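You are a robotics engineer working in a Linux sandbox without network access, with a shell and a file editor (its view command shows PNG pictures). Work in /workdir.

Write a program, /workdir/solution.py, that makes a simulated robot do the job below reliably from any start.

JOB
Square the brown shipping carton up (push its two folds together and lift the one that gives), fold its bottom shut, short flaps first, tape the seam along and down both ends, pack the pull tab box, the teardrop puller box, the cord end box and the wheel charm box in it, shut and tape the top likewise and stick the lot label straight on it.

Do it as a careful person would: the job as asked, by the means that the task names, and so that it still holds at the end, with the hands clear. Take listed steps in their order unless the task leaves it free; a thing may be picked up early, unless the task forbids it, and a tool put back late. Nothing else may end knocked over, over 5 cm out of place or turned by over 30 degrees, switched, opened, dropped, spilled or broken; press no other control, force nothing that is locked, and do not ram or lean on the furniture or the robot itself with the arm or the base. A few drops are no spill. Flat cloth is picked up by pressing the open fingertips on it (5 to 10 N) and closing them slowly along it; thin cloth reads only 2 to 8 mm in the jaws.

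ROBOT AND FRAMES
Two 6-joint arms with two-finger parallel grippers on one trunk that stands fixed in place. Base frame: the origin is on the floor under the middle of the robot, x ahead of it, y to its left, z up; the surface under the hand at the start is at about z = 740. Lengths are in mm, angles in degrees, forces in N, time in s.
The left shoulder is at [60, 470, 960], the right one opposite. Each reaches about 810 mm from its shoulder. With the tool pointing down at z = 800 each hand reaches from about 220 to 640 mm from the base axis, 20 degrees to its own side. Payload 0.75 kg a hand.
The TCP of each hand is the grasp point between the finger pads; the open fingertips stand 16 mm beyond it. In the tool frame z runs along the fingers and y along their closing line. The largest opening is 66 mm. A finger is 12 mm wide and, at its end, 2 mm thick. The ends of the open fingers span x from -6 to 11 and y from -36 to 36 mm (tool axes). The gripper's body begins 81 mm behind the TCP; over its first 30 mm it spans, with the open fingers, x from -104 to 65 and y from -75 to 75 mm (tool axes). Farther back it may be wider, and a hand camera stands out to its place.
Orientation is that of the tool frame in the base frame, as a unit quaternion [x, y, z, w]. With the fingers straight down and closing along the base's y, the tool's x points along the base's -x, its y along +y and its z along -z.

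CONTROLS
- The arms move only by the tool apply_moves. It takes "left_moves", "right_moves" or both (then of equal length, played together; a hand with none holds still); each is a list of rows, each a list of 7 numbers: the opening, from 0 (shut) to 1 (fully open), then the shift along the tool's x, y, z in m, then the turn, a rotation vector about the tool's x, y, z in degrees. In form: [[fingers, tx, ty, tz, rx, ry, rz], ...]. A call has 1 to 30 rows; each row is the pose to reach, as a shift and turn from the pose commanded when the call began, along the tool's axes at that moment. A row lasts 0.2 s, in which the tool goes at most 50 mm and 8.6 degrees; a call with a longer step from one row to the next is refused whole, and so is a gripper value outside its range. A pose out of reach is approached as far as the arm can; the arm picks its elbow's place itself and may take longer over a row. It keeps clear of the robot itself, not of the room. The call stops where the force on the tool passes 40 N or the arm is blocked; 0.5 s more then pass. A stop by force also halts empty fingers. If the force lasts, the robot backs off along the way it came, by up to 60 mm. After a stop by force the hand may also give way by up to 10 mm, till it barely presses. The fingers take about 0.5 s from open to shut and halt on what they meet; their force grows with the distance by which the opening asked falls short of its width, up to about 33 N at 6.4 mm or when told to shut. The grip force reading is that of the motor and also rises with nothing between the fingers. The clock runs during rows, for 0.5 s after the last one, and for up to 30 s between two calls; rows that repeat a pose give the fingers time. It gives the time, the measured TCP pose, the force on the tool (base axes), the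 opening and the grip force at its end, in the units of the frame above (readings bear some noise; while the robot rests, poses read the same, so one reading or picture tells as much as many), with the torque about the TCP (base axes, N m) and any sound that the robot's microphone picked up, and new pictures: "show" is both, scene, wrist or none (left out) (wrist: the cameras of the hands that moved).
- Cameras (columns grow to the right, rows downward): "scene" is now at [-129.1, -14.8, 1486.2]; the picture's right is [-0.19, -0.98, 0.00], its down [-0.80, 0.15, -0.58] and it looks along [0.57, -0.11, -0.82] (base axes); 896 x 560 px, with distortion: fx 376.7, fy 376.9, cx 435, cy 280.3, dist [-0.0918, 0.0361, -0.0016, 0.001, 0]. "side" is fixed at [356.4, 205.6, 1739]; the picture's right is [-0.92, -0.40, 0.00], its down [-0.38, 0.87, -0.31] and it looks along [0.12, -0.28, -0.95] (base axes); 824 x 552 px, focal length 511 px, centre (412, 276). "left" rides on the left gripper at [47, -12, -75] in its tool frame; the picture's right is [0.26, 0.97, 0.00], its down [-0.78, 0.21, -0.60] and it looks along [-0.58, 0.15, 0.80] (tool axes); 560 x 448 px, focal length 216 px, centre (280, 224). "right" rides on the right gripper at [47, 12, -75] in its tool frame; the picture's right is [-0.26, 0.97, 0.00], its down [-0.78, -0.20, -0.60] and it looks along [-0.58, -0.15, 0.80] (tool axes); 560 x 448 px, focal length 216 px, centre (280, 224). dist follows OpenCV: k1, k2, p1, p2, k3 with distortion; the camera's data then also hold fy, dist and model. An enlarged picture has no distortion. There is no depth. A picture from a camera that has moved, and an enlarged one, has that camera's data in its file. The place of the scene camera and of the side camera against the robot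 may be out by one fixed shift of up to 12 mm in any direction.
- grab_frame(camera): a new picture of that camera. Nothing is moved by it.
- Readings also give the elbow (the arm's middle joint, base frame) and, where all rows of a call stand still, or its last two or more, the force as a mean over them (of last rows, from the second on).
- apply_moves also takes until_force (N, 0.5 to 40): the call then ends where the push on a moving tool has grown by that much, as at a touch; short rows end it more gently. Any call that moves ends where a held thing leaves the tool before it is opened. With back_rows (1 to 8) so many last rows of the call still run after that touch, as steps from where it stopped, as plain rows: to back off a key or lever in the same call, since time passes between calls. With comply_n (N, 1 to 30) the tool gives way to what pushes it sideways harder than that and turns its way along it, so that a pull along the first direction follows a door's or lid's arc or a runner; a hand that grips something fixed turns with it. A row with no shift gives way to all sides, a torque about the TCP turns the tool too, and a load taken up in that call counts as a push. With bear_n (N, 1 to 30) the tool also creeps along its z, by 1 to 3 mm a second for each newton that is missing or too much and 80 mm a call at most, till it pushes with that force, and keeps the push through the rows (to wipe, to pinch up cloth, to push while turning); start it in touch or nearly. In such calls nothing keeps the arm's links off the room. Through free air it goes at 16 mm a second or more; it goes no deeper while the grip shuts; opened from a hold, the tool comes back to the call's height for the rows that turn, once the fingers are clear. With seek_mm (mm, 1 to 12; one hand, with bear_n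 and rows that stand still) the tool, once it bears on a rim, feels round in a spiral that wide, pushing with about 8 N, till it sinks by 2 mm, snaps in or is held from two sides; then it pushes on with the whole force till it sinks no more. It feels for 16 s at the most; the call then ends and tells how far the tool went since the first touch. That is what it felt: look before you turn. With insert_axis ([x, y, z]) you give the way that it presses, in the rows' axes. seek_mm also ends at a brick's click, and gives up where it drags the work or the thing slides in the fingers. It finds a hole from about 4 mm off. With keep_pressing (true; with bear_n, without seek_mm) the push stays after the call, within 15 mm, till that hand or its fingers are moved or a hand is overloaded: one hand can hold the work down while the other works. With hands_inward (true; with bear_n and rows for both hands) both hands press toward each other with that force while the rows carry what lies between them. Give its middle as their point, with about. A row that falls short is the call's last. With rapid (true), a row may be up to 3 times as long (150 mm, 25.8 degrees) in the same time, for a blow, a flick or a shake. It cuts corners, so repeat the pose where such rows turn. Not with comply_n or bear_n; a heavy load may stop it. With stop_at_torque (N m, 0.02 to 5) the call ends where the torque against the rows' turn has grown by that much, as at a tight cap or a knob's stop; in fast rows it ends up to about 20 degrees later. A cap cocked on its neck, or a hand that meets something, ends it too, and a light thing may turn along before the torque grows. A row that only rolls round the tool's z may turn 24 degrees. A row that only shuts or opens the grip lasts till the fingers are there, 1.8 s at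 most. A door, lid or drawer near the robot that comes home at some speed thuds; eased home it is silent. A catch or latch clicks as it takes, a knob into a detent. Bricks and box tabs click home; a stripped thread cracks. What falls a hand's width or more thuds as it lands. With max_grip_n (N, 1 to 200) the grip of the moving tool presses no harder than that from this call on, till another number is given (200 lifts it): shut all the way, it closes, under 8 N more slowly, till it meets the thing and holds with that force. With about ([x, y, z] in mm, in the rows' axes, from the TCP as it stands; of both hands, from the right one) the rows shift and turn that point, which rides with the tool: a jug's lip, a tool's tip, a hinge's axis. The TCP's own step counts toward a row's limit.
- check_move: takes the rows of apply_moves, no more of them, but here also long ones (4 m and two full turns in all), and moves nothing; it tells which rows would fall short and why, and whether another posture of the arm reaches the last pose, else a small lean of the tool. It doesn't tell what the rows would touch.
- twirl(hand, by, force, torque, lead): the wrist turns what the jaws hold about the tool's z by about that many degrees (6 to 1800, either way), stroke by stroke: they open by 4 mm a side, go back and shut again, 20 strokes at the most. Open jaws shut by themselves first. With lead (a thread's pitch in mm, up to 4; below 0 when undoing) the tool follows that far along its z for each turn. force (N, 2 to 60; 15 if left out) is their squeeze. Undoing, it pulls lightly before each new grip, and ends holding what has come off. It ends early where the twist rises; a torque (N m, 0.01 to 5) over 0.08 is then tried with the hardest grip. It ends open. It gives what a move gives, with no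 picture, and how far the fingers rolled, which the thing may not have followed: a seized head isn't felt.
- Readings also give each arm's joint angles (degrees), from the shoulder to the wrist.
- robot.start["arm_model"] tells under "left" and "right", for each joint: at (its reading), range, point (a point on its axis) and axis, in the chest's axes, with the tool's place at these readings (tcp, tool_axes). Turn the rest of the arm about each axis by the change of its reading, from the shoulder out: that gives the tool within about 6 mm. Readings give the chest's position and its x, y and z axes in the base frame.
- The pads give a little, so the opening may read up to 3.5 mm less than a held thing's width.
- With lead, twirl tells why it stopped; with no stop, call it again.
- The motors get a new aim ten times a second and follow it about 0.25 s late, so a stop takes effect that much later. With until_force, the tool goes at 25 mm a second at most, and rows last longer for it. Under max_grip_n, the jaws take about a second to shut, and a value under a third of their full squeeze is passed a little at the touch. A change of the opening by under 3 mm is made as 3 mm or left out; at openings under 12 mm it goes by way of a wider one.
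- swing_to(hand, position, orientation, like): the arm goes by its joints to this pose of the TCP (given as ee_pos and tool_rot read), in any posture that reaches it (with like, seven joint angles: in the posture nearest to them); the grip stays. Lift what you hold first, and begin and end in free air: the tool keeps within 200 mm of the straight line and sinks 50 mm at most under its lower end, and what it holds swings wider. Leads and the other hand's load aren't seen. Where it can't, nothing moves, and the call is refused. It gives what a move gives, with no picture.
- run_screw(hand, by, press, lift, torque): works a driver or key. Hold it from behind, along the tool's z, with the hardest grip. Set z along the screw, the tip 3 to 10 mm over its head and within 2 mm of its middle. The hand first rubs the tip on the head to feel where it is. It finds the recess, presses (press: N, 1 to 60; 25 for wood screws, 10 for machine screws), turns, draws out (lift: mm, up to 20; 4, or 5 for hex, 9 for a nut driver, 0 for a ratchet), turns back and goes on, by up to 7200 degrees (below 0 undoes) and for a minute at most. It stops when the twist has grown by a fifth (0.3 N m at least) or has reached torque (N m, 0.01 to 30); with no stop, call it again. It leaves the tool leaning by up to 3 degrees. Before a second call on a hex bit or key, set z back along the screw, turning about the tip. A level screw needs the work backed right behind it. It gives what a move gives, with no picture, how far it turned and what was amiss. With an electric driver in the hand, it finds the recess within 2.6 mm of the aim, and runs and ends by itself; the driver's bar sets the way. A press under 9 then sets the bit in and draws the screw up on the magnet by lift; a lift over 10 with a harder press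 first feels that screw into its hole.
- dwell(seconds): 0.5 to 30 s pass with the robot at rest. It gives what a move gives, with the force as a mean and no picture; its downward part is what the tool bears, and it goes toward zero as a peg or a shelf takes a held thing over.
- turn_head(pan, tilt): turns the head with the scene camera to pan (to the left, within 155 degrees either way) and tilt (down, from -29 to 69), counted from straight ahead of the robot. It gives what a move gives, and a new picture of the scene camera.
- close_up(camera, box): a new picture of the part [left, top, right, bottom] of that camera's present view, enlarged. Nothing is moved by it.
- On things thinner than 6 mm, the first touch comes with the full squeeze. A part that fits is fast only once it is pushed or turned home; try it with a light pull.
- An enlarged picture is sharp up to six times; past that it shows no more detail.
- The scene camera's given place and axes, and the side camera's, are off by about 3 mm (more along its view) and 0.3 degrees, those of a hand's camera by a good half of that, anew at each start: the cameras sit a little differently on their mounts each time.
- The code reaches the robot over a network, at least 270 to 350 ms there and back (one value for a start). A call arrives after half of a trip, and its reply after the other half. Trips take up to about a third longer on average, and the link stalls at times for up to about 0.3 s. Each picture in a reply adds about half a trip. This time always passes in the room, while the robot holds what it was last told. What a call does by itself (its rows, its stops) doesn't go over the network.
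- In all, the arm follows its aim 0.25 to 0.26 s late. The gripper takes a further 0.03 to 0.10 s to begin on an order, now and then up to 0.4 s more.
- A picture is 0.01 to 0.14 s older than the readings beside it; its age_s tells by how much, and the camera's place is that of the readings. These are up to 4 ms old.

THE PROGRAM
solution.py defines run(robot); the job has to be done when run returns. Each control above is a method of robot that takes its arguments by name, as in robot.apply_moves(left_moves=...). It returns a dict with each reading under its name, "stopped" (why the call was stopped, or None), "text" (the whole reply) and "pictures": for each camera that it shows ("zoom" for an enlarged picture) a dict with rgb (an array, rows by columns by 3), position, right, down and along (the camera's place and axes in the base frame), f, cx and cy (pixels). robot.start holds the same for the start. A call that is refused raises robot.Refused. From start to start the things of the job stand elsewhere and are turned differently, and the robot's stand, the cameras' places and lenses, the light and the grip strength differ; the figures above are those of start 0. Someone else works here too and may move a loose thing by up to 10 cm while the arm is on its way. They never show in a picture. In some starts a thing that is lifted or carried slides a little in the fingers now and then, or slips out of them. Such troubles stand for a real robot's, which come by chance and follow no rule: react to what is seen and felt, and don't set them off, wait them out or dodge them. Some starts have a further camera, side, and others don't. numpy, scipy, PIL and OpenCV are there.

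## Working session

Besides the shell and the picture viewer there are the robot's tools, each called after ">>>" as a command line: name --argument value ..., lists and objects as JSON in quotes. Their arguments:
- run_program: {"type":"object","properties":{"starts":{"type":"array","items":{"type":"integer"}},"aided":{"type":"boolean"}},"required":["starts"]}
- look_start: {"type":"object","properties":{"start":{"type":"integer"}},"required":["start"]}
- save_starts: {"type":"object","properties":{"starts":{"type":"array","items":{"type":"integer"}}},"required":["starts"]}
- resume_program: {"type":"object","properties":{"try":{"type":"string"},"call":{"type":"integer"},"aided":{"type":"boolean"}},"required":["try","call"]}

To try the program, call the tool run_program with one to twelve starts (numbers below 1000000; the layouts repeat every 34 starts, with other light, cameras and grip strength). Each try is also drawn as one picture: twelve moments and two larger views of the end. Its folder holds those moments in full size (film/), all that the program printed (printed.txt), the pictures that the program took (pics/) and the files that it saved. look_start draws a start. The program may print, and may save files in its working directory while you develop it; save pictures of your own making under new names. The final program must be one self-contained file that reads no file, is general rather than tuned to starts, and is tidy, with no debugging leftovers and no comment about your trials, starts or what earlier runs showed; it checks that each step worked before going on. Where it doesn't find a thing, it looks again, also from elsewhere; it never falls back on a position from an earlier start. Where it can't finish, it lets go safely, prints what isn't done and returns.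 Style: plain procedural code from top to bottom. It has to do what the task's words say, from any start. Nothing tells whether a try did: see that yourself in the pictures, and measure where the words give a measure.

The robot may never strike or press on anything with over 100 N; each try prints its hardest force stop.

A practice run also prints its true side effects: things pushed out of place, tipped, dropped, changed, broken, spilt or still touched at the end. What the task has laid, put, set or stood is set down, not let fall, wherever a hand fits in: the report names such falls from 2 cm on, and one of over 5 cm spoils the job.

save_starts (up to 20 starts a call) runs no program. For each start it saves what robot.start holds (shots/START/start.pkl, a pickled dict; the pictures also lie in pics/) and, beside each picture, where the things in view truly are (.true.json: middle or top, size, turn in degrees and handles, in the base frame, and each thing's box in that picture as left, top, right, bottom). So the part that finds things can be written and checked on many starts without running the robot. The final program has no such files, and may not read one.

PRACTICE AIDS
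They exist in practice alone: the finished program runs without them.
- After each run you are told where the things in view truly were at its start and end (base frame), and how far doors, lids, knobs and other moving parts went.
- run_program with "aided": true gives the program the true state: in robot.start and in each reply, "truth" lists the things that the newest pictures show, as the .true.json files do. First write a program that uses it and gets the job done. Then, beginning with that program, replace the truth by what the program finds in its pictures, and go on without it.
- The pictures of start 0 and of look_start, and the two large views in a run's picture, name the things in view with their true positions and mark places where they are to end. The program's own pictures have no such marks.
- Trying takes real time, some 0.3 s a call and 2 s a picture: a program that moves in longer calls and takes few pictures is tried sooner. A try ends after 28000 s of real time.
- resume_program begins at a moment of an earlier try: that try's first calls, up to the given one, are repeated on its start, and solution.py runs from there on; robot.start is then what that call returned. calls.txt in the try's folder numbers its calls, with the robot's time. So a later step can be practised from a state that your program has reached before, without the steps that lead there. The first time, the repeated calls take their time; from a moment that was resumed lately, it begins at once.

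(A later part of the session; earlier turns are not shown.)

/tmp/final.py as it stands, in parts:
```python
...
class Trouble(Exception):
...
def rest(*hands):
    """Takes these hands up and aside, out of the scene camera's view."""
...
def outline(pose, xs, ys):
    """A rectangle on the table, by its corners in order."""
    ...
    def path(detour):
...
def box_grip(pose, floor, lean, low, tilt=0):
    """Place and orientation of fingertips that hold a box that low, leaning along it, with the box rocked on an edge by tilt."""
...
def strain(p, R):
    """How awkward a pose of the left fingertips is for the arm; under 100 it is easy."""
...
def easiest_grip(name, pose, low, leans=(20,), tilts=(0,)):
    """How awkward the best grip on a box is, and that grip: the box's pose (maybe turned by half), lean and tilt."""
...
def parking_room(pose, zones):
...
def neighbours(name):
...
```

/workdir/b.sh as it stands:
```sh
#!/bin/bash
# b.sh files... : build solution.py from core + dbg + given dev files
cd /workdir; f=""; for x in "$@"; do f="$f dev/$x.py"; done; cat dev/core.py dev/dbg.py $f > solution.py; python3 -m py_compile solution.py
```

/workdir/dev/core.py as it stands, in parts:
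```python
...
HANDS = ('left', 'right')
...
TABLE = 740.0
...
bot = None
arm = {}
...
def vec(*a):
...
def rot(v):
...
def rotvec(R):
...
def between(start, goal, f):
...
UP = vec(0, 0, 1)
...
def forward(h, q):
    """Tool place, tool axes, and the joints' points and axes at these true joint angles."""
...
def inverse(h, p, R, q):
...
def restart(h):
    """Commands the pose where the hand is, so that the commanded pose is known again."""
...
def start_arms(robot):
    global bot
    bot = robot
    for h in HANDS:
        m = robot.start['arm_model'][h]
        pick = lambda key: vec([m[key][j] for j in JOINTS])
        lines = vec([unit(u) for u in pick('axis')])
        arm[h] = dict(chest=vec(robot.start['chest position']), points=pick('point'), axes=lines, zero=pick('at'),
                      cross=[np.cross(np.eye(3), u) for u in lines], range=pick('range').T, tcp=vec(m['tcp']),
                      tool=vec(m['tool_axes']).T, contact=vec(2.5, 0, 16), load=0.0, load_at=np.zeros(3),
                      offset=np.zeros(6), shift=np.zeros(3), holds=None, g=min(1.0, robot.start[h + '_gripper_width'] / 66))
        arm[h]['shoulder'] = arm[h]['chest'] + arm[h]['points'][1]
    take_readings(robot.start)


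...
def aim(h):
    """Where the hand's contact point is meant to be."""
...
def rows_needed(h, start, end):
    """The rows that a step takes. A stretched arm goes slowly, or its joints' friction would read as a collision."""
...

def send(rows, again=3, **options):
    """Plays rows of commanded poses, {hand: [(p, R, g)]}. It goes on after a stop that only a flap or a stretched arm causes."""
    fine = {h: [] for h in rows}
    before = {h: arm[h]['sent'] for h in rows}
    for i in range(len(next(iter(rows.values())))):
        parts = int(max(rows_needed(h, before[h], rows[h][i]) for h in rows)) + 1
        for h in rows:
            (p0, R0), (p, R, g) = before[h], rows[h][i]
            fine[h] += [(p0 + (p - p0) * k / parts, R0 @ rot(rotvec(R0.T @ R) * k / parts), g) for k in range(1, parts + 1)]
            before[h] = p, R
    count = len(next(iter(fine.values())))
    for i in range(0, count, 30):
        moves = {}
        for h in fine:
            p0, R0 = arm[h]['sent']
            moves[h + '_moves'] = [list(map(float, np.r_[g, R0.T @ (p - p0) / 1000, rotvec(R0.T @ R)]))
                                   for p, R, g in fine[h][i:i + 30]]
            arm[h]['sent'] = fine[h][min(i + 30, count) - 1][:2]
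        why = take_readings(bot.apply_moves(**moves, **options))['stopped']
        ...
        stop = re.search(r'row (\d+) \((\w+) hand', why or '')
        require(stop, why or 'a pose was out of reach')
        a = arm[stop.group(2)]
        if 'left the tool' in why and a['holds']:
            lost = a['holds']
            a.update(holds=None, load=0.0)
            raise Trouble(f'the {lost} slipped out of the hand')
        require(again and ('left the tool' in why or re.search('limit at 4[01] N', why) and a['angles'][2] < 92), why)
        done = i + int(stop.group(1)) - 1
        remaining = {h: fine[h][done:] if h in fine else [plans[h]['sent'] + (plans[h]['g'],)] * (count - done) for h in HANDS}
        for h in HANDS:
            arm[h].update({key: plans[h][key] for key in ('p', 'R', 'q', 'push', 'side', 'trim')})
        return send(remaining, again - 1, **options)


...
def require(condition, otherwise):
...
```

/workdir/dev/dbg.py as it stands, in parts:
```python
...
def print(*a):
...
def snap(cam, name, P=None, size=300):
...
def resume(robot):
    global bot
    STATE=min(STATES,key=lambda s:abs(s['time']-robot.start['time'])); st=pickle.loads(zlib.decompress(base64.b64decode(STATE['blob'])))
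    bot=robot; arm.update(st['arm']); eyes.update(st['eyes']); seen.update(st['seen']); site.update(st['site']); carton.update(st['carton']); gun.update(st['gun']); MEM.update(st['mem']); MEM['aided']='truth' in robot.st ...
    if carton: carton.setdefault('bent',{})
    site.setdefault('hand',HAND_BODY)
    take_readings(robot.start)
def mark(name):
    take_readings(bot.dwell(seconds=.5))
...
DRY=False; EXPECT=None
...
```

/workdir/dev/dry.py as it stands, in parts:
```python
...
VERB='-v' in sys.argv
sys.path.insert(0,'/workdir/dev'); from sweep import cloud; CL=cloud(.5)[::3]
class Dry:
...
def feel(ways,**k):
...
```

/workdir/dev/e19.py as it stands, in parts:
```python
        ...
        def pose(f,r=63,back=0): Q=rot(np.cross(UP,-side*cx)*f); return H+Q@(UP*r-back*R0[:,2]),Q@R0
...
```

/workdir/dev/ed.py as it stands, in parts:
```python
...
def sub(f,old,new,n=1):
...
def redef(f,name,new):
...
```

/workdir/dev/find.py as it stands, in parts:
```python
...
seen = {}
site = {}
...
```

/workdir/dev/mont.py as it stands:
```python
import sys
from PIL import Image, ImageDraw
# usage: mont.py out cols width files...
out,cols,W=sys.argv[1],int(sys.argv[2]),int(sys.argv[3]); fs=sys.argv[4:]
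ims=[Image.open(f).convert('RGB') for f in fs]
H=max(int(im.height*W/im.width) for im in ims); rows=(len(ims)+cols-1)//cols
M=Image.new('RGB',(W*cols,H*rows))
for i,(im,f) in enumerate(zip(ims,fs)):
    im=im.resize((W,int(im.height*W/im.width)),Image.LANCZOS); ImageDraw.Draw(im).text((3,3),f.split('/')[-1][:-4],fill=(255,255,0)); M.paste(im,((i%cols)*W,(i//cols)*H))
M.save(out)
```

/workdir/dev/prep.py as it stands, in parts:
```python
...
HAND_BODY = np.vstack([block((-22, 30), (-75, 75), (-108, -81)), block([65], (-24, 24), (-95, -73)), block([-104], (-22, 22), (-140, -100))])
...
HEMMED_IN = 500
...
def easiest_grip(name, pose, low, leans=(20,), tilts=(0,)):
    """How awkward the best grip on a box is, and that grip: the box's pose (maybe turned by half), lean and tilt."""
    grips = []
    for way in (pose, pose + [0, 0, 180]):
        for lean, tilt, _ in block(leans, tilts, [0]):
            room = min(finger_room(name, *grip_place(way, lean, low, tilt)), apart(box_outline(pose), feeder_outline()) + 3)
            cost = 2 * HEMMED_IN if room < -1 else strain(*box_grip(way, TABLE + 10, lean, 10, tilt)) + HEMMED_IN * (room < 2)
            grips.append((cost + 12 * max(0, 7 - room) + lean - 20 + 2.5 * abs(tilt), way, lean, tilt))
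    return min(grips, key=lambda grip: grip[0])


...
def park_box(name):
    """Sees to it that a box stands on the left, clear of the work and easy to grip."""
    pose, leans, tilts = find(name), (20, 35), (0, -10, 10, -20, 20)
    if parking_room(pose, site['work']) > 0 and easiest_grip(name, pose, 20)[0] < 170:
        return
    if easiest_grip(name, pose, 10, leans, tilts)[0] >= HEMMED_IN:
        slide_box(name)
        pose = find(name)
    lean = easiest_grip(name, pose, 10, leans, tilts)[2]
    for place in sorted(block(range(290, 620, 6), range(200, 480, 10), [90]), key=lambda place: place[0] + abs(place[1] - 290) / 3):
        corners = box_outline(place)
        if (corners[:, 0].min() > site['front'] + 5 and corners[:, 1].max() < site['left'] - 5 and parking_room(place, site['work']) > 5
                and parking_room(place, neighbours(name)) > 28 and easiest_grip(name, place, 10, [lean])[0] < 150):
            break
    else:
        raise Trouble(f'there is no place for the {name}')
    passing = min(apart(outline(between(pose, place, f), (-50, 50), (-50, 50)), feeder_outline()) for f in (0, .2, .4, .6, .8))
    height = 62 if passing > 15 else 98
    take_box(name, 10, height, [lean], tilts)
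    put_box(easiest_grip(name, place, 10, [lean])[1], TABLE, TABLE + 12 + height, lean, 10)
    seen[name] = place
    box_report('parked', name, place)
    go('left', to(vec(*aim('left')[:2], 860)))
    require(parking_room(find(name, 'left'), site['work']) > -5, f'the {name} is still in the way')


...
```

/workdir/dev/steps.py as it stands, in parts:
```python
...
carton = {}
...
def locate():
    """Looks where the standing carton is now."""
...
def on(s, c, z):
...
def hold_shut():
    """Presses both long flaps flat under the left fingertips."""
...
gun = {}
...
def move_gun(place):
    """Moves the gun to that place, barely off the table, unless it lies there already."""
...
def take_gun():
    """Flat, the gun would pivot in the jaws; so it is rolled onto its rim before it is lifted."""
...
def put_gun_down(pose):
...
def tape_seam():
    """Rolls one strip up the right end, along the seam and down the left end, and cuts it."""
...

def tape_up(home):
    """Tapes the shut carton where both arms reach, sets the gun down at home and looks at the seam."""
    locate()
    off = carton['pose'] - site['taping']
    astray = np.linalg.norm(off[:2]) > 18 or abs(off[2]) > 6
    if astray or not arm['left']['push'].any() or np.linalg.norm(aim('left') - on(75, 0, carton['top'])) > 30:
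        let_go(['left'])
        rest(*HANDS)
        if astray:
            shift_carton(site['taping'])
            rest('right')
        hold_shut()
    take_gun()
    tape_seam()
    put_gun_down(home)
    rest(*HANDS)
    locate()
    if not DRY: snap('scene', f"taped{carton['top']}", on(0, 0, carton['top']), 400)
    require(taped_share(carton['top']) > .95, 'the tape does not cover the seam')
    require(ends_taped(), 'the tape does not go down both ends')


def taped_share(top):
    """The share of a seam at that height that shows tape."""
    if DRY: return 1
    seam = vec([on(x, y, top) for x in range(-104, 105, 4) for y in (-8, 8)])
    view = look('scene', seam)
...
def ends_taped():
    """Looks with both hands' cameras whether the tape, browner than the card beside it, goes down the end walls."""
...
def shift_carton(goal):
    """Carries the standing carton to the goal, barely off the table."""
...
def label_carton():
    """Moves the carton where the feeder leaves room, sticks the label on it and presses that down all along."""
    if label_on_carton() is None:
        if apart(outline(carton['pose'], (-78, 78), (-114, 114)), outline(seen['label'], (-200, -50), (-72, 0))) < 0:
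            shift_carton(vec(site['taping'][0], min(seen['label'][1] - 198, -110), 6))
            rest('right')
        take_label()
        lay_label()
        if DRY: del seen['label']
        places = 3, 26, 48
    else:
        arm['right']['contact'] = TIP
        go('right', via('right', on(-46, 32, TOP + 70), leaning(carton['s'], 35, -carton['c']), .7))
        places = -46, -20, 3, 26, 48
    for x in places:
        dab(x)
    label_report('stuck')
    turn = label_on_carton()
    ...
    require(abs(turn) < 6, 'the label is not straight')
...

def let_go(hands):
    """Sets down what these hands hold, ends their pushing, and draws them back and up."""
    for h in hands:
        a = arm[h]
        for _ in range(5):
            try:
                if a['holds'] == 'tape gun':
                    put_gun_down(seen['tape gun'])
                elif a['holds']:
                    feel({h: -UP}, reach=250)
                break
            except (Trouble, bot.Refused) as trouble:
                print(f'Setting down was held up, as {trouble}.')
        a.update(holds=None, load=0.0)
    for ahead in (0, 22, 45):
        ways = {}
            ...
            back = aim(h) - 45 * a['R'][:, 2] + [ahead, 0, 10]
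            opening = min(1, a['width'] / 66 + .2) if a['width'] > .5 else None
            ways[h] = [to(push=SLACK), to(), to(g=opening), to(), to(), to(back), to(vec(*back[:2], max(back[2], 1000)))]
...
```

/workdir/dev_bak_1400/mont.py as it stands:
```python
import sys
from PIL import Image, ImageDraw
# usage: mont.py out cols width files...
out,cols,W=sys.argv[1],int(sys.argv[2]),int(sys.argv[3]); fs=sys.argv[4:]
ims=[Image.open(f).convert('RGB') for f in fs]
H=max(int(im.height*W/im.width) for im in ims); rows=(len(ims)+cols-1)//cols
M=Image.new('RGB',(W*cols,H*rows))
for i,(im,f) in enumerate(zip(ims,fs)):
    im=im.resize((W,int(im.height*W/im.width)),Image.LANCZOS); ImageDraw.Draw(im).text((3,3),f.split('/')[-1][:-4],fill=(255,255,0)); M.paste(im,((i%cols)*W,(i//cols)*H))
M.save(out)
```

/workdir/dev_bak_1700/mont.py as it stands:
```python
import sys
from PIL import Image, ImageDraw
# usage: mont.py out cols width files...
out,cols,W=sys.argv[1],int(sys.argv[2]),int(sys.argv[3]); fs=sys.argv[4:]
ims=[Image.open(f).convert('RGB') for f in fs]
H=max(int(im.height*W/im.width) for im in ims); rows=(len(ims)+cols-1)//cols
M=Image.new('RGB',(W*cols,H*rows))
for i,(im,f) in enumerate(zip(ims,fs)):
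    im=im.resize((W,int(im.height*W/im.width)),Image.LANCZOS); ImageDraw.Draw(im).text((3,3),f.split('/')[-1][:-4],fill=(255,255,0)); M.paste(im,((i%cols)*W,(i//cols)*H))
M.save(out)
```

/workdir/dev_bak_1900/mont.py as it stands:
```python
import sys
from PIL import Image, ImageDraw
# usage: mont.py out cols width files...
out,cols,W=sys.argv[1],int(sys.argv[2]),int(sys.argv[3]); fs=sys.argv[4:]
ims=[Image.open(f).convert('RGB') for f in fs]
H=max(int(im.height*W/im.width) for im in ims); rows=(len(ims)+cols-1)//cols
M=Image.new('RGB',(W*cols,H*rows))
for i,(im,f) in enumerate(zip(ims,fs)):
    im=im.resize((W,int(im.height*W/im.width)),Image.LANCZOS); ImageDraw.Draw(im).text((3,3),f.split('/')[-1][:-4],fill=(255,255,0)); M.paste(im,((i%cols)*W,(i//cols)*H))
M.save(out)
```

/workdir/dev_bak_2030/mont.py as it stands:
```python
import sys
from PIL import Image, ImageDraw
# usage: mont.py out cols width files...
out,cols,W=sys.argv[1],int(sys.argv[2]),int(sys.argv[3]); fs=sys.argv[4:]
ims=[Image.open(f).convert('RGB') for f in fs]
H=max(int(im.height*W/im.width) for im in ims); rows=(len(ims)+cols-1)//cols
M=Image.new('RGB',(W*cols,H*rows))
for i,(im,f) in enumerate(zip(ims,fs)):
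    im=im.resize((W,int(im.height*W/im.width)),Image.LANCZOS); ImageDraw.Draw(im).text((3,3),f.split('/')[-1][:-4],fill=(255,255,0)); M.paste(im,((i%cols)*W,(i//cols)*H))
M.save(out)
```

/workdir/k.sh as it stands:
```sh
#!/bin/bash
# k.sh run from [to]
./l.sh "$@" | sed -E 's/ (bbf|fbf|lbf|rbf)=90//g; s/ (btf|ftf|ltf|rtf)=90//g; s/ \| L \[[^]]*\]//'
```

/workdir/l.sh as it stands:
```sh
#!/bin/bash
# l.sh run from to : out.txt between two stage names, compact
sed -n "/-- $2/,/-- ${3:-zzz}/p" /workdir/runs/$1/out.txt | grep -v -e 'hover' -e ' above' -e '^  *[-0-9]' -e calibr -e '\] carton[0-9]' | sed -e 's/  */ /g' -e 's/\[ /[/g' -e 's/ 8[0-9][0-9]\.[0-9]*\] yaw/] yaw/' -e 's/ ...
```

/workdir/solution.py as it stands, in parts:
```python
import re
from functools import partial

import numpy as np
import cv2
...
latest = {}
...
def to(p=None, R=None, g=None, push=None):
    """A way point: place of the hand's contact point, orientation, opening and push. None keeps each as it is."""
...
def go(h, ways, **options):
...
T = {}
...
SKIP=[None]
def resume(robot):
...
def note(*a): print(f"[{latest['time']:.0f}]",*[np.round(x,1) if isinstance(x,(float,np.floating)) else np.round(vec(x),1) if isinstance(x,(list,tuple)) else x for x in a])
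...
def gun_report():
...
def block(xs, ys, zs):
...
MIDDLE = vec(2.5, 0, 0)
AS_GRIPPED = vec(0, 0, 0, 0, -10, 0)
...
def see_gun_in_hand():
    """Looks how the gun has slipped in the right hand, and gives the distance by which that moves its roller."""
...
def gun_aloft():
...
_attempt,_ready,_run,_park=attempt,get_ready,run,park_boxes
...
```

```bash
cd /workdir && cp -r dev dev_bak_2215 && cat dev/ed.py && cat > /tmp/p1.py <<'E'
import sys; sys.path.insert(0,'/workdir/dev')
from ed import *
sub('core',"offset=np.zeros(6), shift=np.zeros(3), holds=None, g=","offset=np.zeros(6), shift=np.zeros(3), holds=None, stiff_to=0,\n                      g=")
sub('core','''def send(rows, again=3, **options):
    """Plays rows of commanded poses, {hand: [(p, R, g)]}. It goes on after a stop that only a flap or a stretched arm causes."""
    fine = {h: [] for h in rows}
    before = {h: arm[h]['sent'] for h in rows}
    for i in range(len(next(iter(rows.values())))):
        parts = int(max(rows_needed(h, before[h], rows[h][i]) for h in rows)) + 1
        for h in rows:
            (p0, R0), (p, R, g) = before[h], rows[h][i]
            fine[h] += [(p0 + (p - p0) * k / parts, R0 @ rot(rotvec(R0.T @ R) * k / parts), g) for k in range(1, parts + 1)]
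            before[h] = p, R
''','''def stairs(h, start, row):
    """The rows for a row. An arm that has proved stiff bends shoulder and elbow in turn, so that their frictions don't add up."""
    a = arm[h]
    if not a['stiff_to']:
        return [row]
    q0, q1 = (inverse(h, *pose[:2], a['angles'])[0] for pose in (start, row))
    if q0[2] > a['stiff_to'] or q1[2] < q0[2] + .05:
        return [row]
    count = int(q1[2] - q0[2]) + 1
    eased = vec(0, 0, (q0[2] - q1[2]) / count - .4, 0, 0, 0), vec(0, .7 * np.sign(q0[1] - q1[1]), 0, 0, 0, 0)
    return [forward(h, between(q0, q1, (k + 1) / count) + ease)[:2] + row[2:] for k in range(count) for ease in eased for _ in range(2)]


def send(rows, again=3, **options):
    """Plays rows of commanded poses, {hand: [(p, R, g)]}. It goes on after a stop that only a flap or a stretched arm causes."""
    fine = {h: [] for h in rows}
    before = {h: arm[h]['sent'] for h in rows}
    for i in range(len(next(iter(rows.values())))):
        parts = int(max(rows_needed(h, before[h], rows[h][i]) for h in rows)) + 1
        for left in range(parts, 0, -1):
            steps = {}
            for h in rows:
                (p0, R0), (p, R, g) = before[h], rows[h][i]
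                before[h] = p0 + (p - p0) / left, R0 @ rot(rotvec(R0.T @ R) / left)
                steps[h] = stairs(h, (p0, R0), before[h] + (g,))
            for h in rows:
                fine[h] += steps[h] + steps[h][-1:] * (max(map(len, steps.values())) - len(steps[h]))
''')
sub('core','''        done = i + int(stop.group(1)) - 1
''','''        if 'limit' in why:
            a['stiff_to'] = max(a['stiff_to'], min(a['angles'][2] + 12, 90))
        done = i + int(stop.group(1)) - 1
''')
sub('dbg',"    site.setdefault('hand',HAND_BODY)\n","    site.setdefault('hand',HAND_BODY)\n    for h in HANDS: arm[h].setdefault('stiff_to',0)\n")
# let go
sub('steps','''                    feel({h: -UP}, reach=250)
                break
            except (Trouble, bot.Refused) as trouble:
                print(f'Setting down was held up, as {trouble}.')
        a.update(holds=None, load=0.0)
    for ahead''','''                    feel({h: -UP}, reach=250)
                a.update(holds=None, load=0.0)
                break
            except (Trouble, bot.Refused) as trouble:
                print(f'Setting down was held up, as {trouble}.')
    for ahead''')
sub('steps','''        for h in hands:
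            a = arm[h]
            back =''','''        for h in hands:
            a = arm[h]
            back =''')
sub('steps',"if a['width'] > .5 else None","if a['width'] > .5 and a['holds'] != 'tape gun' else None")
sub('steps','''    for h in hands:
        restart(h)


def attempt''','''    for h in hands:
        restart(h)
        if arm[h]['holds'] != 'tape gun':
            arm[h]['holds'] = None


def attempt''')
sub('steps','''            let_go(hands)
''','''            let_go(hands)
            require(not any(arm[h]['holds'] for h in hands), 'the tape gun could not be set down')
''')
redef('steps','tape_up','''def tape_up(home):
    """Tapes the shut carton where both arms reach, sets the gun down at home and looks at the seam."""
    if gun.get('has cut'):
        move_gun(home)
    else:
        locate()
        off = carton['pose'] - site['taping']
        astray = np.linalg.norm(off[:2]) > 18 or abs(off[2]) > 6
        if astray or not arm['left']['push'].any() or np.linalg.norm(aim('left') - on(75, 0, carton['top'])) > 30:
            let_go(['left'])
            rest(*HANDS)
            if astray:
                shift_carton(site['taping'])
                rest('right')
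            hold_shut()
        take_gun()
        tape_seam()
        gun['has cut'] = True
        put_gun_down(home)
    rest(*HANDS)
    locate()
    if not DRY: snap('scene', f"taped{carton['top']}", on(0, 0, carton['top']), 400)
    gun['has cut'] = False
    require(taped_share(carton['top']) > .95, 'the tape does not cover the seam')
    require(ends_taped(), 'the tape does not go down both ends')
''')
sub('steps',"outline(seen['label'], (-200, -50), (-72, 0))","outline(seen['label'], (-300, -50), (-72, 0))")
# boxes
sub('prep',"cost = 2 * HEMMED_IN if room < -1 else strain(*box_grip(way, TABLE + 10, lean, 10, tilt)) + HEMMED_IN * (room < 2)",
 "cost = 2 * HEMMED_IN if room < -1 else strain(*box_grip(way, TABLE + 10, lean, 10, tilt)) + HEMMED_IN * (room < 4 - low / 5)")
sub('prep',"    lean = easiest_grip(name, pose, 10, leans, tilts)[2]\n","    lean, gap = easiest_grip(name, pose, 10, leans, tilts)[2], np.clip((400 - site['front']) / 3, 28, 33)\n")
sub('prep',"parking_room(place, neighbours(name)) > 28 and","parking_room(place, neighbours(name)) > gap and")
sub('prep',"height = 62 if passing > 15 else 98","height = 72 if passing > 15 else 104")
E
python3 /tmp/p1.py && ./b.sh vision find steps prep main tail && time python3 dev/dry.py 3 22 2>&1 | tail -12 | cut -c1-200; cat dev/dry.py | tail -22
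```

```text
"""ed.py helper: sub(file, old, new)"""
def sub(f,old,new,n=1):
    p=f'/workdir/dev/{f}.py'; s=open(p).read()
    assert s.count(old)>=1 and (n==0 or s.count(old)==n),(f,s.count(old),old[:60])
    open(p,'w').write(s.replace(old,new))
def redef(f,name,new):
    import re
    p=f'/workdir/dev/{f}.py'; s=open(p).read()
    m=re.search(r'^def '+name+r'\(.*?(?=^\S|\Z)',s[:],re.S|re.M); a=m.start()
    m2=re.search(r'^\S',s[s.index('\n',a):],re.M); b=len(s) if not m2 else s.index('\n',a)+m2.start()
    open(p,'w').write(s[:a]+(new.strip('\n')+'\n'+('\n\n' if b<len(s) else '') if new else '')+s[b:])
== layout 3
L stand_carton_up:2221 r [462. -45. 988.] [ 39.  33.  57.  24.  70. -56.] jump 27
L tape_up:1438 tape_seam:1380 r [ 428. -225.  782.] [  36.   17.  144. -165.   81.   -2.] fore 168
L label_carton:1668 lay_label:1628 l [345. -64. 966.] [ 59.  22. 100. 133.  13. -47.] pitch 13
L label_carton:1668 lay_label:1632 l [319. -74. 928.] [ 62.  26. 104. 158.  17. -72.] pitch 13
== layout 22
L tape_up:1438 tape_seam:1380 r [ 428. -225.  782.] [  36.   17.  144. -165.   81.   -2.] fore 168
G['feel']=feel; G['lag']=lambda h:np.zeros(3); G['require']=lambda *a:None
L=pickle.load(open('/workdir/dev/layouts.pkl','rb'))
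if 'find' in G:
    G['find']=lambda name,hand=None:seen[name]
    G['glance']=lambda name,cam,near:near
    def sg(): gun['slip']=AS_GRIPPED+[0,0,0,0,4,0]; return 0
    G['see_gun_in_hand']=sg; G['look']=G['spot_rectangle']=G['keepview']=lambda *a:None
    G['see_carton']=lambda parts,spread,guess:vec(guess)
    G['in_carton']=lambda name:name in PACKED; PACKED=set(); sl=G['slide_box']
    def slide(name): was=seen[name]; sl(name); print('SLIDE',name,was.round(),seen[name].round())
    G['slide_box']=slide
    G['far_things']=lambda:vec([(seen["label"][0]+45,y) for y in np.arange(-450,-140,20)+seen["label"][1]])
    def fr(tag,goal=None):
        if tag=='dragged': seen['flat carton']=goal
    G['flat_report']=fr
st=pickle.load(open('/workdir/shots/29/start.pkl','rb'))
for n in [int(a) for a in sys.argv[1:] if a.isdigit()] or [29]:
    print('== layout',n)
    if 'find' in G: carton.clear(); seen.clear(); seen.update({k:v.copy() for k,v in L[n].items() if k in THINGS}); G['table_edges']=lambda:L[n]['edges']
    try: G['run'](Dry(st))
    except Trouble as e: print('TROUBLE',e)
    if 'find' in G and VERB: print({k[:4]:v.round().tolist() for k,v in seen.items()})
real	0m27.446s
user	0m27.458s
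sys	0m0.074s
```

```bash
cd /workdir && cat > /tmp/p2.py <<'E'
import sys; sys.path.insert(0,'/workdir/dev')
from ed import *
sub('prep',"""    lean, gap = easiest_grip(name, pose, 10, leans, tilts)[2], np.clip((400 - site['front']) / 3, 28, 33)
    for place in sorted(block(range(290, 620, 6), range(200, 480, 10), [90]), key=lambda place: place[0] + abs(place[1] - 290) / 3):
""","""    lean = easiest_grip(name, pose, 10, leans, tilts)[2]
    places = sorted(block(range(290, 620, 3), range(200, 480, 10), [90]), key=lambda place: place[0] + abs(place[1] - 290) / 3)
    for gap, place in product((np.clip((400 - site['front']) / 3, 28, 33), 28), places):
""")
sub('core',"from functools import partial\n","from functools import partial\nfrom itertools import product\n")
E
python3 /tmp/p2.py; cat > dev/e43.py <<'E'


def run(robot):
    if robot.start['time'] > 1000: 
        globals()['UNTIL']='home'
        try: return _run(robot)
        except Done: return
    resume(robot); SKIP[0]=None
    a=arm['right']; a.update(holds='tape gun',load=2.6,load_at=vec(-70,25,0),contact=MIDDLE,g=0); gun['slip']=AS_GRIPPED.copy()
    a['sent']=a['read']; restart('left'); restart('right')
    gun_report(); note('slip',see_gun_in_hand(),gun['slip'])
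    p0,R0=aim('right'),a['R']; p1,R1=gun_aloft()[:2]
    try:
        for k,f in enumerate(np.arange(1,9)/8):
            go('right',to(between(p0,p1,f),R0@rot(rotvec(R0.T@R1)*f)),step=25,turn=5)
            note('f',f,a['width'],latest['right_gripper_force'],a['angles']); gun_report(); snap('scene',f's{k}',aim('right'),700)
    except Trouble as t: note('T',t); snap('scene','sT',aim('right'),700)
E
./r.sh 102_start77:gunb 102_start83:gunt; ./b.sh _state vision find steps prep main tail e43; cp solution.py /tmp/sol_e43.py; head -12 dev/dry.py | cut -c1-200
```

```text
"""dry.py [start]: plays solution.py on a kinematic stand-in; prints per-call joint margins where they are poor"""
import sys,pickle,builtins,traceback,numpy as np
G={'__name__':'sol'}; exec(compile(open('/workdir/solution.py').read(),'solution.py','exec'),G); globals().update({k:v for k,v in G.items() if k not in('print','__name__')})
VERB='-v' in sys.argv
sys.path.insert(0,'/workdir/dev'); from sweep import cloud; CL=cloud(.5)[::3]
class Dry:
    class Refused(Exception): pass
    def __init__(s,st):
        s.start=st; s.q={h:vec(st[h+'_joint angles'])[JOINTS] for h in HANDS}; s.t=0; s.g={h:1 for h in HANDS}; s.cmd={}
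        start_arms(s)
    def reply(s):
        r={'stopped':None,'text':'heard: rip','time':s.t,'chest position':s.start['chest position']}102_start77 ['301 545.0 s dwell']
102_start83 ['703 1182.5 s dwell']
```

```bash
cd /workdir && sed -i "s#open('/workdir/solution.py')#open(__import__('os').environ.get('SOL','/workdir/solution.py'))#" dev/dry.py && ./b.sh vision find steps prep main tail && cp solution.py /tmp/sol_dry.py && cp /tmp/sol_e43.py solution.py && (SOL=/tmp/sol_dry.py nohup python3 dev/dry.py $(seq 0 33) -v > /tmp/dry_all.txt 2>&1 &)
```

```text
(no output)
```

>>> resume_program --try "102_start77" --call 406 --aided true

```text
start 77: the program ran to its end; ended at 716 s after 38 calls; force stops 0; side effects: none; picture: runs/103_start77/film.png
truly, at the start (base frame, mm): brown shipping carton middle [414.0, -78.0, 742.0], turned -72.0 degrees; pull tab box middle [322.0, 144.0, 757.0], turned -37.0 degrees; brown shipping carton inside top [376.0, -90.0, 818.0], turned -72.0 degrees; teardrop puller box middle [300.0, 264.0, 757.0], turned -175.0 degrees; cord end box middle [518.0, 162.0, 757.0], turned 101.0 degrees; wheel charm box middle [463.0, 288.0, 757.0], turned 156.0 degrees; lot label middle [604.0, 215.0, 815.0], turned -90.0 degrees; brown shipping carton left bottom flap middle [327.0, -69.0, 748.0], turned to 0.0 degrees (shut 90.0, open 0.0); brown shipping carton front bottom flap middle [334.0, -104.0, 742.0], turned to 0.0 degrees (shut 90.0, open 0.0); brown shipping carton left wall middle [403.0, -44.0, 748.0], turned to 2.0 degrees (shut 90.0, open 0.0); label feeder middle [630.0, 215.0, 777.0], turned -90.0 degrees; brown shipping carton back bottom flap middle [381.0, -246.0, 751.0], turned to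 0.0 degrees (shut 90.0, open 0.0); brown shipping carton left top flap middle [479.0, -19.0, 748.0], turned to 0.0 degrees (shut 90.0, open 0.0); brown shipping carton front top flap middle [493.0, -51.0, 742.0], turned to 0.0 degrees (shut 90.0, open 0.0); brown shipping carton back wall middle [461.0, -220.0, 751.0], turned to 178.0 degrees (shut 90.0, open 0.0); brown shipping carton back top flap middle [540.0, -194.0, 751.0], turned to 0.0 degrees (shut 90.0, open 0.0)
truly, at the end (base frame, mm): brown shipping carton middle [307.0, -121.0, 861.0], turned -67.0 degrees; pull tab box middle [289.0, 373.0, 757.0], turned 90.0 degrees; brown shipping carton inside top [378.0, -91.0, 901.0], turned -67.0 degrees; teardrop puller box middle [300.0, 264.0, 757.0], turned -175.0 degrees; cord end box middle [370.0, 370.0, 757.0], turned 90.0 degrees; wheel charm box middle [463.0, 288.0, 757.0], turned 156.0 degrees; lot label middle [604.0, 215.0, 815.0], turned -90.0 degrees; brown shipping carton left bottom flap middle [348.0, -27.0, 903.0], turned to 89.9 degrees (shut 90.0, open 0.0); brown shipping carton right bottom flap middle [410.0, -161.0, 903.0], turned to 91.0 degrees (shut 90.0, open 0.0); brown shipping carton left wall middle [335.0, 9.0, 861.0], turned to 87.6 degrees (shut 90.0, open 0.0); brown shipping carton right wall middle [423.0, -196.0, 861.0], turned to 87.6 degrees (shut 90.0, open 0.0); brown shipping carton back bottom flap middle [416.0, -81.0, 907.0], turned to 90.2 degrees (shut 90.0, open 0.0); brown shipping carton back wall middle [451.0, -66.0, 861.0], turned to 92.4 degrees (shut 90.0, open 0.0); brown shipping carton front bottom flap middle [342.0, -106.0, 907.0], turned to 90.2 degrees (shut 90.0, open 0.0); brown shipping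 carton left top flap middle [335.0, 9.0, 782.0], turned to 0.0 degrees (shut 90.0, open 0.0); label feeder middle [630.0, 215.0, 777.0], turned -90.0 degrees
truly, parts that move: brown shipping carton left bottom flap turns from 90 (shut) to 0 (open) degrees: 0 at the start, -1 to 90.1 on the way, 89.9 at the end; brown shipping carton front bottom flap turns from 90 (shut) to 0 (open) degrees: 0 at the start, -1.8 to 90.4 on the way, 90.2 at the end; brown shipping carton left wall turns from 90 (shut) to 0 (open) degrees: 2 at the start, 2 to 135 on the way, 87.6 at the end; brown shipping carton back bottom flap turns from 90 (shut) to 0 (open) degrees: 0 at the start, -8.9 to 90.3 on the way, 90.2 at the end; brown shipping carton left top flap turns from 90 (shut) to 0 (open) degrees: 0 at the start, 0 to 0 on the way, 0 at the end; brown shipping carton front top flap turns from 90 (shut) to 0 (open) degrees: 0 at the start, 0 to 2.7 on the way, 0.4 at the end; brown shipping carton back wall turns from 90 (shut) to 0 (open) degrees: 178 at the start, 45 to 178 on the way, 92.4 at the end; brown shipping carton back top flap turns from 90 (shut) to 0 (open) degrees: 0 at the start, 0 to 2.8 on the way, 1.7 at the end
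```

>>> resume_program --try "102_start83" --call 703 --aided true

```text
start 83: the program ran to its end; ended at 1404 s after 134 calls; force stops 2, the hardest at 40 N; side effects: none; picture: runs/104_start83/film.png
truly, at the start (base frame, mm): brown shipping carton middle [509.0, -138.0, 742.0], turned -89.0 degrees; pull tab box middle [480.0, 93.0, 757.0], turned 41.0 degrees; brown shipping carton inside top [470.0, -139.0, 818.0], turned -89.0 degrees; teardrop puller box middle [401.0, 250.0, 757.0], turned 9.0 degrees; cord end box middle [599.0, 81.0, 757.0], turned 80.0 degrees; wheel charm box middle [598.0, 253.0, 757.0], turned -102.0 degrees; lot label middle [704.0, 158.0, 815.0], turned -89.0 degrees; brown shipping carton left bottom flap middle [429.0, -105.0, 748.0], turned to 0.0 degrees (shut 90.0, open 0.0); brown shipping carton front bottom flap middle [425.0, -140.0, 742.0], turned to 0.0 degrees (shut 90.0, open 0.0); brown shipping carton left wall middle [508.0, -103.0, 748.0], turned to 2.0 degrees (shut 90.0, open 0.0); brown shipping carton back bottom flap middle [428.0, -290.0, 751.0], turned to 0.0 degrees (shut 90.0, open 0.0); brown shipping carton back wall middle [512.0, -288.0, 751.0], turned to 178.0 degrees (shut 90.0, open 0.0); brown shipping carton left top flap middle [588.0, -102.0, 748.0], turned to 0.0 degrees (shut 90.0, open 0.0); brown shipping carton front top flap middle [593.0, -137.0, 742.0], turned to 0.0 degrees (shut 90.0, open 0.0); label feeder middle [730.0, 159.0, 777.0], turned -89.0 degrees; brown shipping carton back top flap middle [596.0, -286.0, 751.0], turned to 0.0 degrees (shut 90.0, open 0.0)
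truly, at the end (base frame, mm): brown shipping carton middle [475.0, -51.0, 787.0], turned -69.0 degrees; pull tab box middle [385.0, -21.0, 764.0], turned 22.0 degrees; brown shipping carton inside top [403.0, -78.0, 748.0], turned -69.0 degrees; teardrop puller box middle [409.0, -83.0, 760.0], turned 20.0 degrees; cord end box middle [382.0, -19.0, 798.0], turned -161.0 degrees; wheel charm box middle [405.0, -83.0, 794.0], turned 20.0 degrees; lot label middle [704.0, 158.0, 815.0], turned -89.0 degrees; red tape gun middle [559.0, -533.0, 769.0], turned 6.0 degrees
truly, parts that move: brown shipping carton left bottom flap turns from 90 (shut) to 0 (open) degrees: 0 at the start, 0 to 90 on the way, 89.7 at the end; brown shipping carton front bottom flap turns from 90 (shut) to 0 (open) degrees: 0 at the start, -0.5 to 90.3 on the way, 90 at the end; brown shipping carton left wall turns from 90 (shut) to 0 (open) degrees: 2 at the start, 2 to 135 on the way, 87.9 at the end; brown shipping carton back bottom flap turns from 90 (shut) to 0 (open) degrees: 0 at the start, -7.8 to 90.3 on the way, 90 at the end; brown shipping carton back wall turns from 90 (shut) to 0 (open) degrees: 178 at the start, 45 to 178 on the way, 92.1 at the end; brown shipping carton left top flap turns from 90 (shut) to 0 (open) degrees: 0 at the start, -1.1 to 90.9 on the way, 90 at the end; brown shipping carton front top flap turns from 90 (shut) to 0 (open) degrees: 0 at the start, -1.7 to 90.3 on the way, 90.3 at the end; brown shipping carton back top flap turns from 90 (shut) to 0 (open) degrees: 0 at the start, -1.7 to 90.3 on the way, 89.8 at the end
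```

```bash
cd /workdir; cut -c1-170 runs/103_start77/out.txt; echo; CUT=140 ./k.sh 104_start83 gunt | sed -n '/^half/,$p' | cut -c1-140; grep -c . /tmp/dry_all.txt; grep -E "TROUBLE|Error|Traceback" /tmp/dry_all.txt | head
```

```text
[687]   gun true roller [-201.6  -36.8  -17.3] rot [ 0.9 -5.5  1.7] seen [-179.1  -32.2  -26.9]
[687] gun01 [-16.6   0.4  -3.8  -0.6  -5.6   0.8] share 0.69
[687]   gun true roller [-201.   -35.5  -17.2] rot [ 0.9 -5.5  1.4] seen [-196.8  -34.3  -16.4]
[687] slip 20.8 [-16.6   0.4  -3.8  -0.6  -5.6   0.8]
[693] f 0.1 21.8 33.1 [  42.7  -11.7  137.  -139.3   51.2  -49. ]
[693]   gun true roller [-202.9  -33.5  -15.5] rot [-0.8 -5.3  0.8] seen [-196.8  -34.3  -16.4]
[698] f 0.2 21.8 33.0 [  42.5   -9.8  138.8 -135.7   57.1  -40.6]
[698]   gun true roller [-202.1  -36.7  -14.9] rot [-1.6 -5.3  1.7] seen [-196.8  -34.3  -16.4]
[703] f 0.4 21.8 32.9 [  41.8   -8.1  140.1 -132.2   61.2  -32.3]
[703]   gun true roller [-202.7  -35.4  -17.2] rot [ 0.4 -5.7  1.3] seen [-196.8  -34.3  -16.4]
[707] f 0.5 21.8 32.9 [  41.2   -6.5  140.8 -127.5   64.6  -24.7]
[707]   gun true roller [-201.4  -34.7  -21. ] rot [ 3.7 -6.3  1.4] seen [-196.8  -34.3  -16.4]
   >> heard: thud
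   >> stopped in row 3 (right hand): the held thing left the tool; the commanded pose is now the measured one
[715] T the tape gun slipped out of the hand

half t=1263 d [-1.5 1.9] yaw 1.3 R [-0.5 -2.2 -1. ] roller [0.7 -3.4 846
 >> heard: rip, rip
s60 t=1266 d [-1.5 1.9] yaw 1.3 R [-2.9 -3.6 -1.8] roller [55.4 -4.1 846
 >> heard: rip
s92 t=1269 d [-1.5 1.9] yaw 1.3 R [-2.6 -6.2 -5.1] roller [85.2 -7. 846.
 >> heard: rip
s112 t=1271 d [-1.5 1.9] yaw 1.3 R [-2.6 -5.3 -5.4] roller [106.1 -5.9 8
s124 t=1274 d [-1.5 1.9] yaw 1.3 R [10.9 -13.9 -25. ] roller [135.8 -13.
s136 t=1276 d [-1.5 1.9] yaw 1.3 R [9.9 -11.6 -23.4] roller [146.8 -11.8
beyond t=1280 d [-1.5 1.9] yaw 1.3 R [0.7 0.9 -0.8] roller [136.9 1.5 82
 >> stopped in row 6 (right hand): the force on the tool passed its limit at 40 N 
 >> stopped in row 8 (right hand): the force on the tool passed its limit at 40 N 
[1293] wall-11 F 3.0 w 23.5 pry 0.0
 >> heard: rip
[1297] wall-11 F 3.2 w 24.8 pry 5.0
 >> heard: rip
[1301] wall-11 F 3.9 w 25.9 pry 10.0
[1304] wall-11 F 4.7 w 26.9 pry 15.0
[1305] wall-11 F 5.1 w 27.4 pry 17.2
[1307] wall-11 F 5.5 w 28.1 pry 19.2
far-11 t=1307 d [-1.6 2.1] yaw 1.4 R [-0.1 -0.5 -12.7] roller [125.9 2.
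[1310] wall-30 F 5.5 w 28.1 pry 19.2
far-30 t=1310 d [-1.8 2.] yaw 1.4 R [-0. -0.2 -0.2] roller [124.5 3.7 
 >> heard: rip, snap, rip
[1312] wall-52 F 5.4 w 28.1 pry 19.2
far-52 t=1312 d [-1.8 2.] yaw 1.4 R [-0.4 -1. 0.9] roller [126. 1.2 77
 >> heard: snap
taped t=1338 d [-2.5 2.5] yaw 1.9 R [0.5 4.6 0.8] roller [184.9 -2.2 877.6] a 83
[1348] gun06 [-12.3 0.1 -1.7 -0.2 -5.1 0.5] share 0.75
[1348] gun true roller [-198.3 -37.2 -11.7] rot [-0. -5.5 0.6] seen [-192.7 -33.5 -12.9]
[1375] seam 100.0
[1383] ends [32.8 34.1 32.7 35.4 37.8 67.5 65.2 60.3 58.1 54.8]
16577
```

```bash
cd /workdir && python3 dev/mont.py v/a.png 2 800 runs/103_start77/s0.png runs/103_start77/s2.png runs/103_start77/s3.png runs/103_start77/sT.png; cat runs/103_start77/log.txt | cut -c1-200
```

```text
693  r [433 -268 1117] e[-0.7 2.4 3.1] r[-1 -1 0] F[1 -0 2] w21.8 q[43 -12 137 -139 51 -49]
698  r [436 -290 1103] e[-0 2.5 2.2] r[-1 -1 0] F[1 -1 1] w21.8 q[43 -10 139 -136 57 -41]
703  r [438 -311 1089] e[-0.3 2.9 2.7] r[-1 -1 1] F[-0 0 3] w21.8 q[42 -8 140 -132 61 -32]
707  r [441 -333 1075] e[-1 2.5 2.5] r[-1 -1 1] F[1 1 1] w21.8 q[41 -6 141 -128 65 -25]
715  r [443 -353 1067] e[0.8 4.1 6.2] r[-0 -1 1] F[1 1 -6] w0.0 q[40 -5 141 -125 67 -16]
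```

View /workdir/v/a.png

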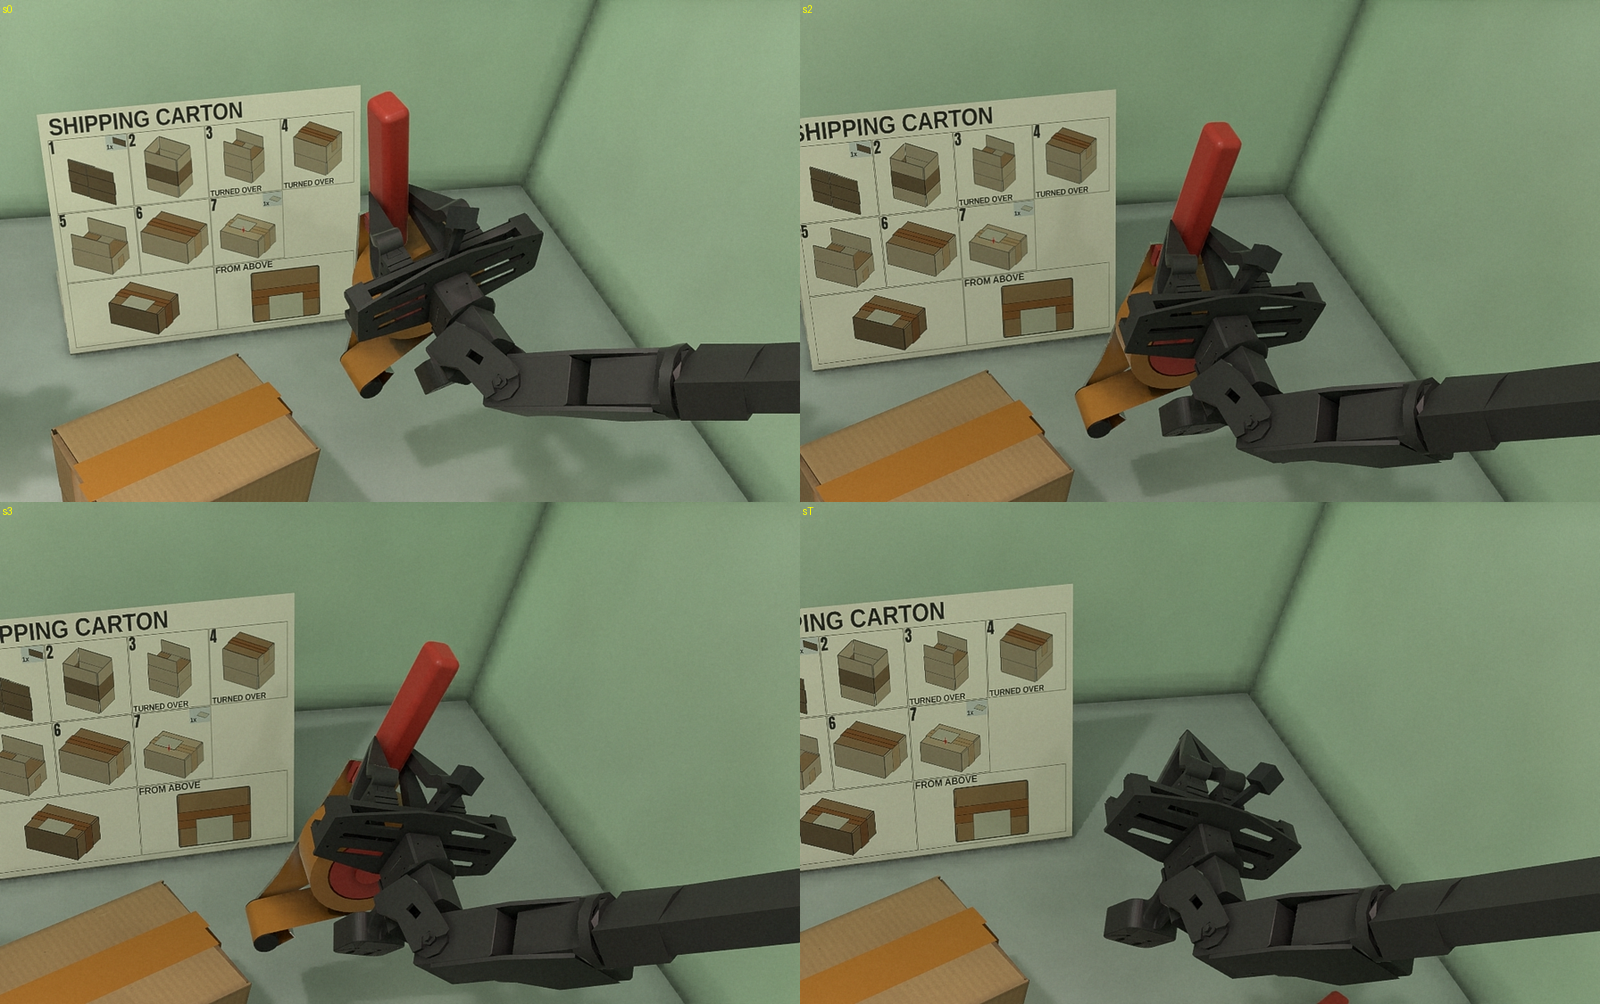

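```bash
cd /workdir && grep -E "^\{|TROUBLE|SLIDE" /tmp/dry_all.txt | cut -c1-150 | head -5; grep -c "== layout" /tmp/dry_all.txt; grep -c TROUBLE /tmp/dry_all.txt; grep -E "park_box.*put_box.* l \[" /tmp/dry_all.txt | sed -E 's/.* l \[ *([0-9]+)\..*/\1/' | sort -n | uniq -c | tail -8 | tr '\n' ' '; ./b.sh vision find steps prep main tail
```

```text
{'flat': [485.0, -165.0, -16.0], 'tape': [473.0, -498.0, 6.0], 'tube': [485.0, -165.0, -16.0, 86.0]}
SLIDE wheel charm box [551. 195. 112.] [541. 235. 112.]
{'flat': [485.0, -155.0, -7.0], 'tape': [500.0, -490.0, 20.0], 'tube': [485.0, -155.0, -7.0, 86.0]}
{'flat': [450.0, -160.0, -22.0], 'tape': [442.0, -452.0, 15.0], 'tube': [450.0, -160.0, -22.0, 86.0]}
{'flat': [475.0, -105.0, -2.0], 'tape': [500.0, -491.0, 10.0], 'tube': [475.0, -105.0, -2.0, 86.0]}
34
0
     17 356     232 377      80 419       8 437     152 464      39 506     144 551      40 593 
```

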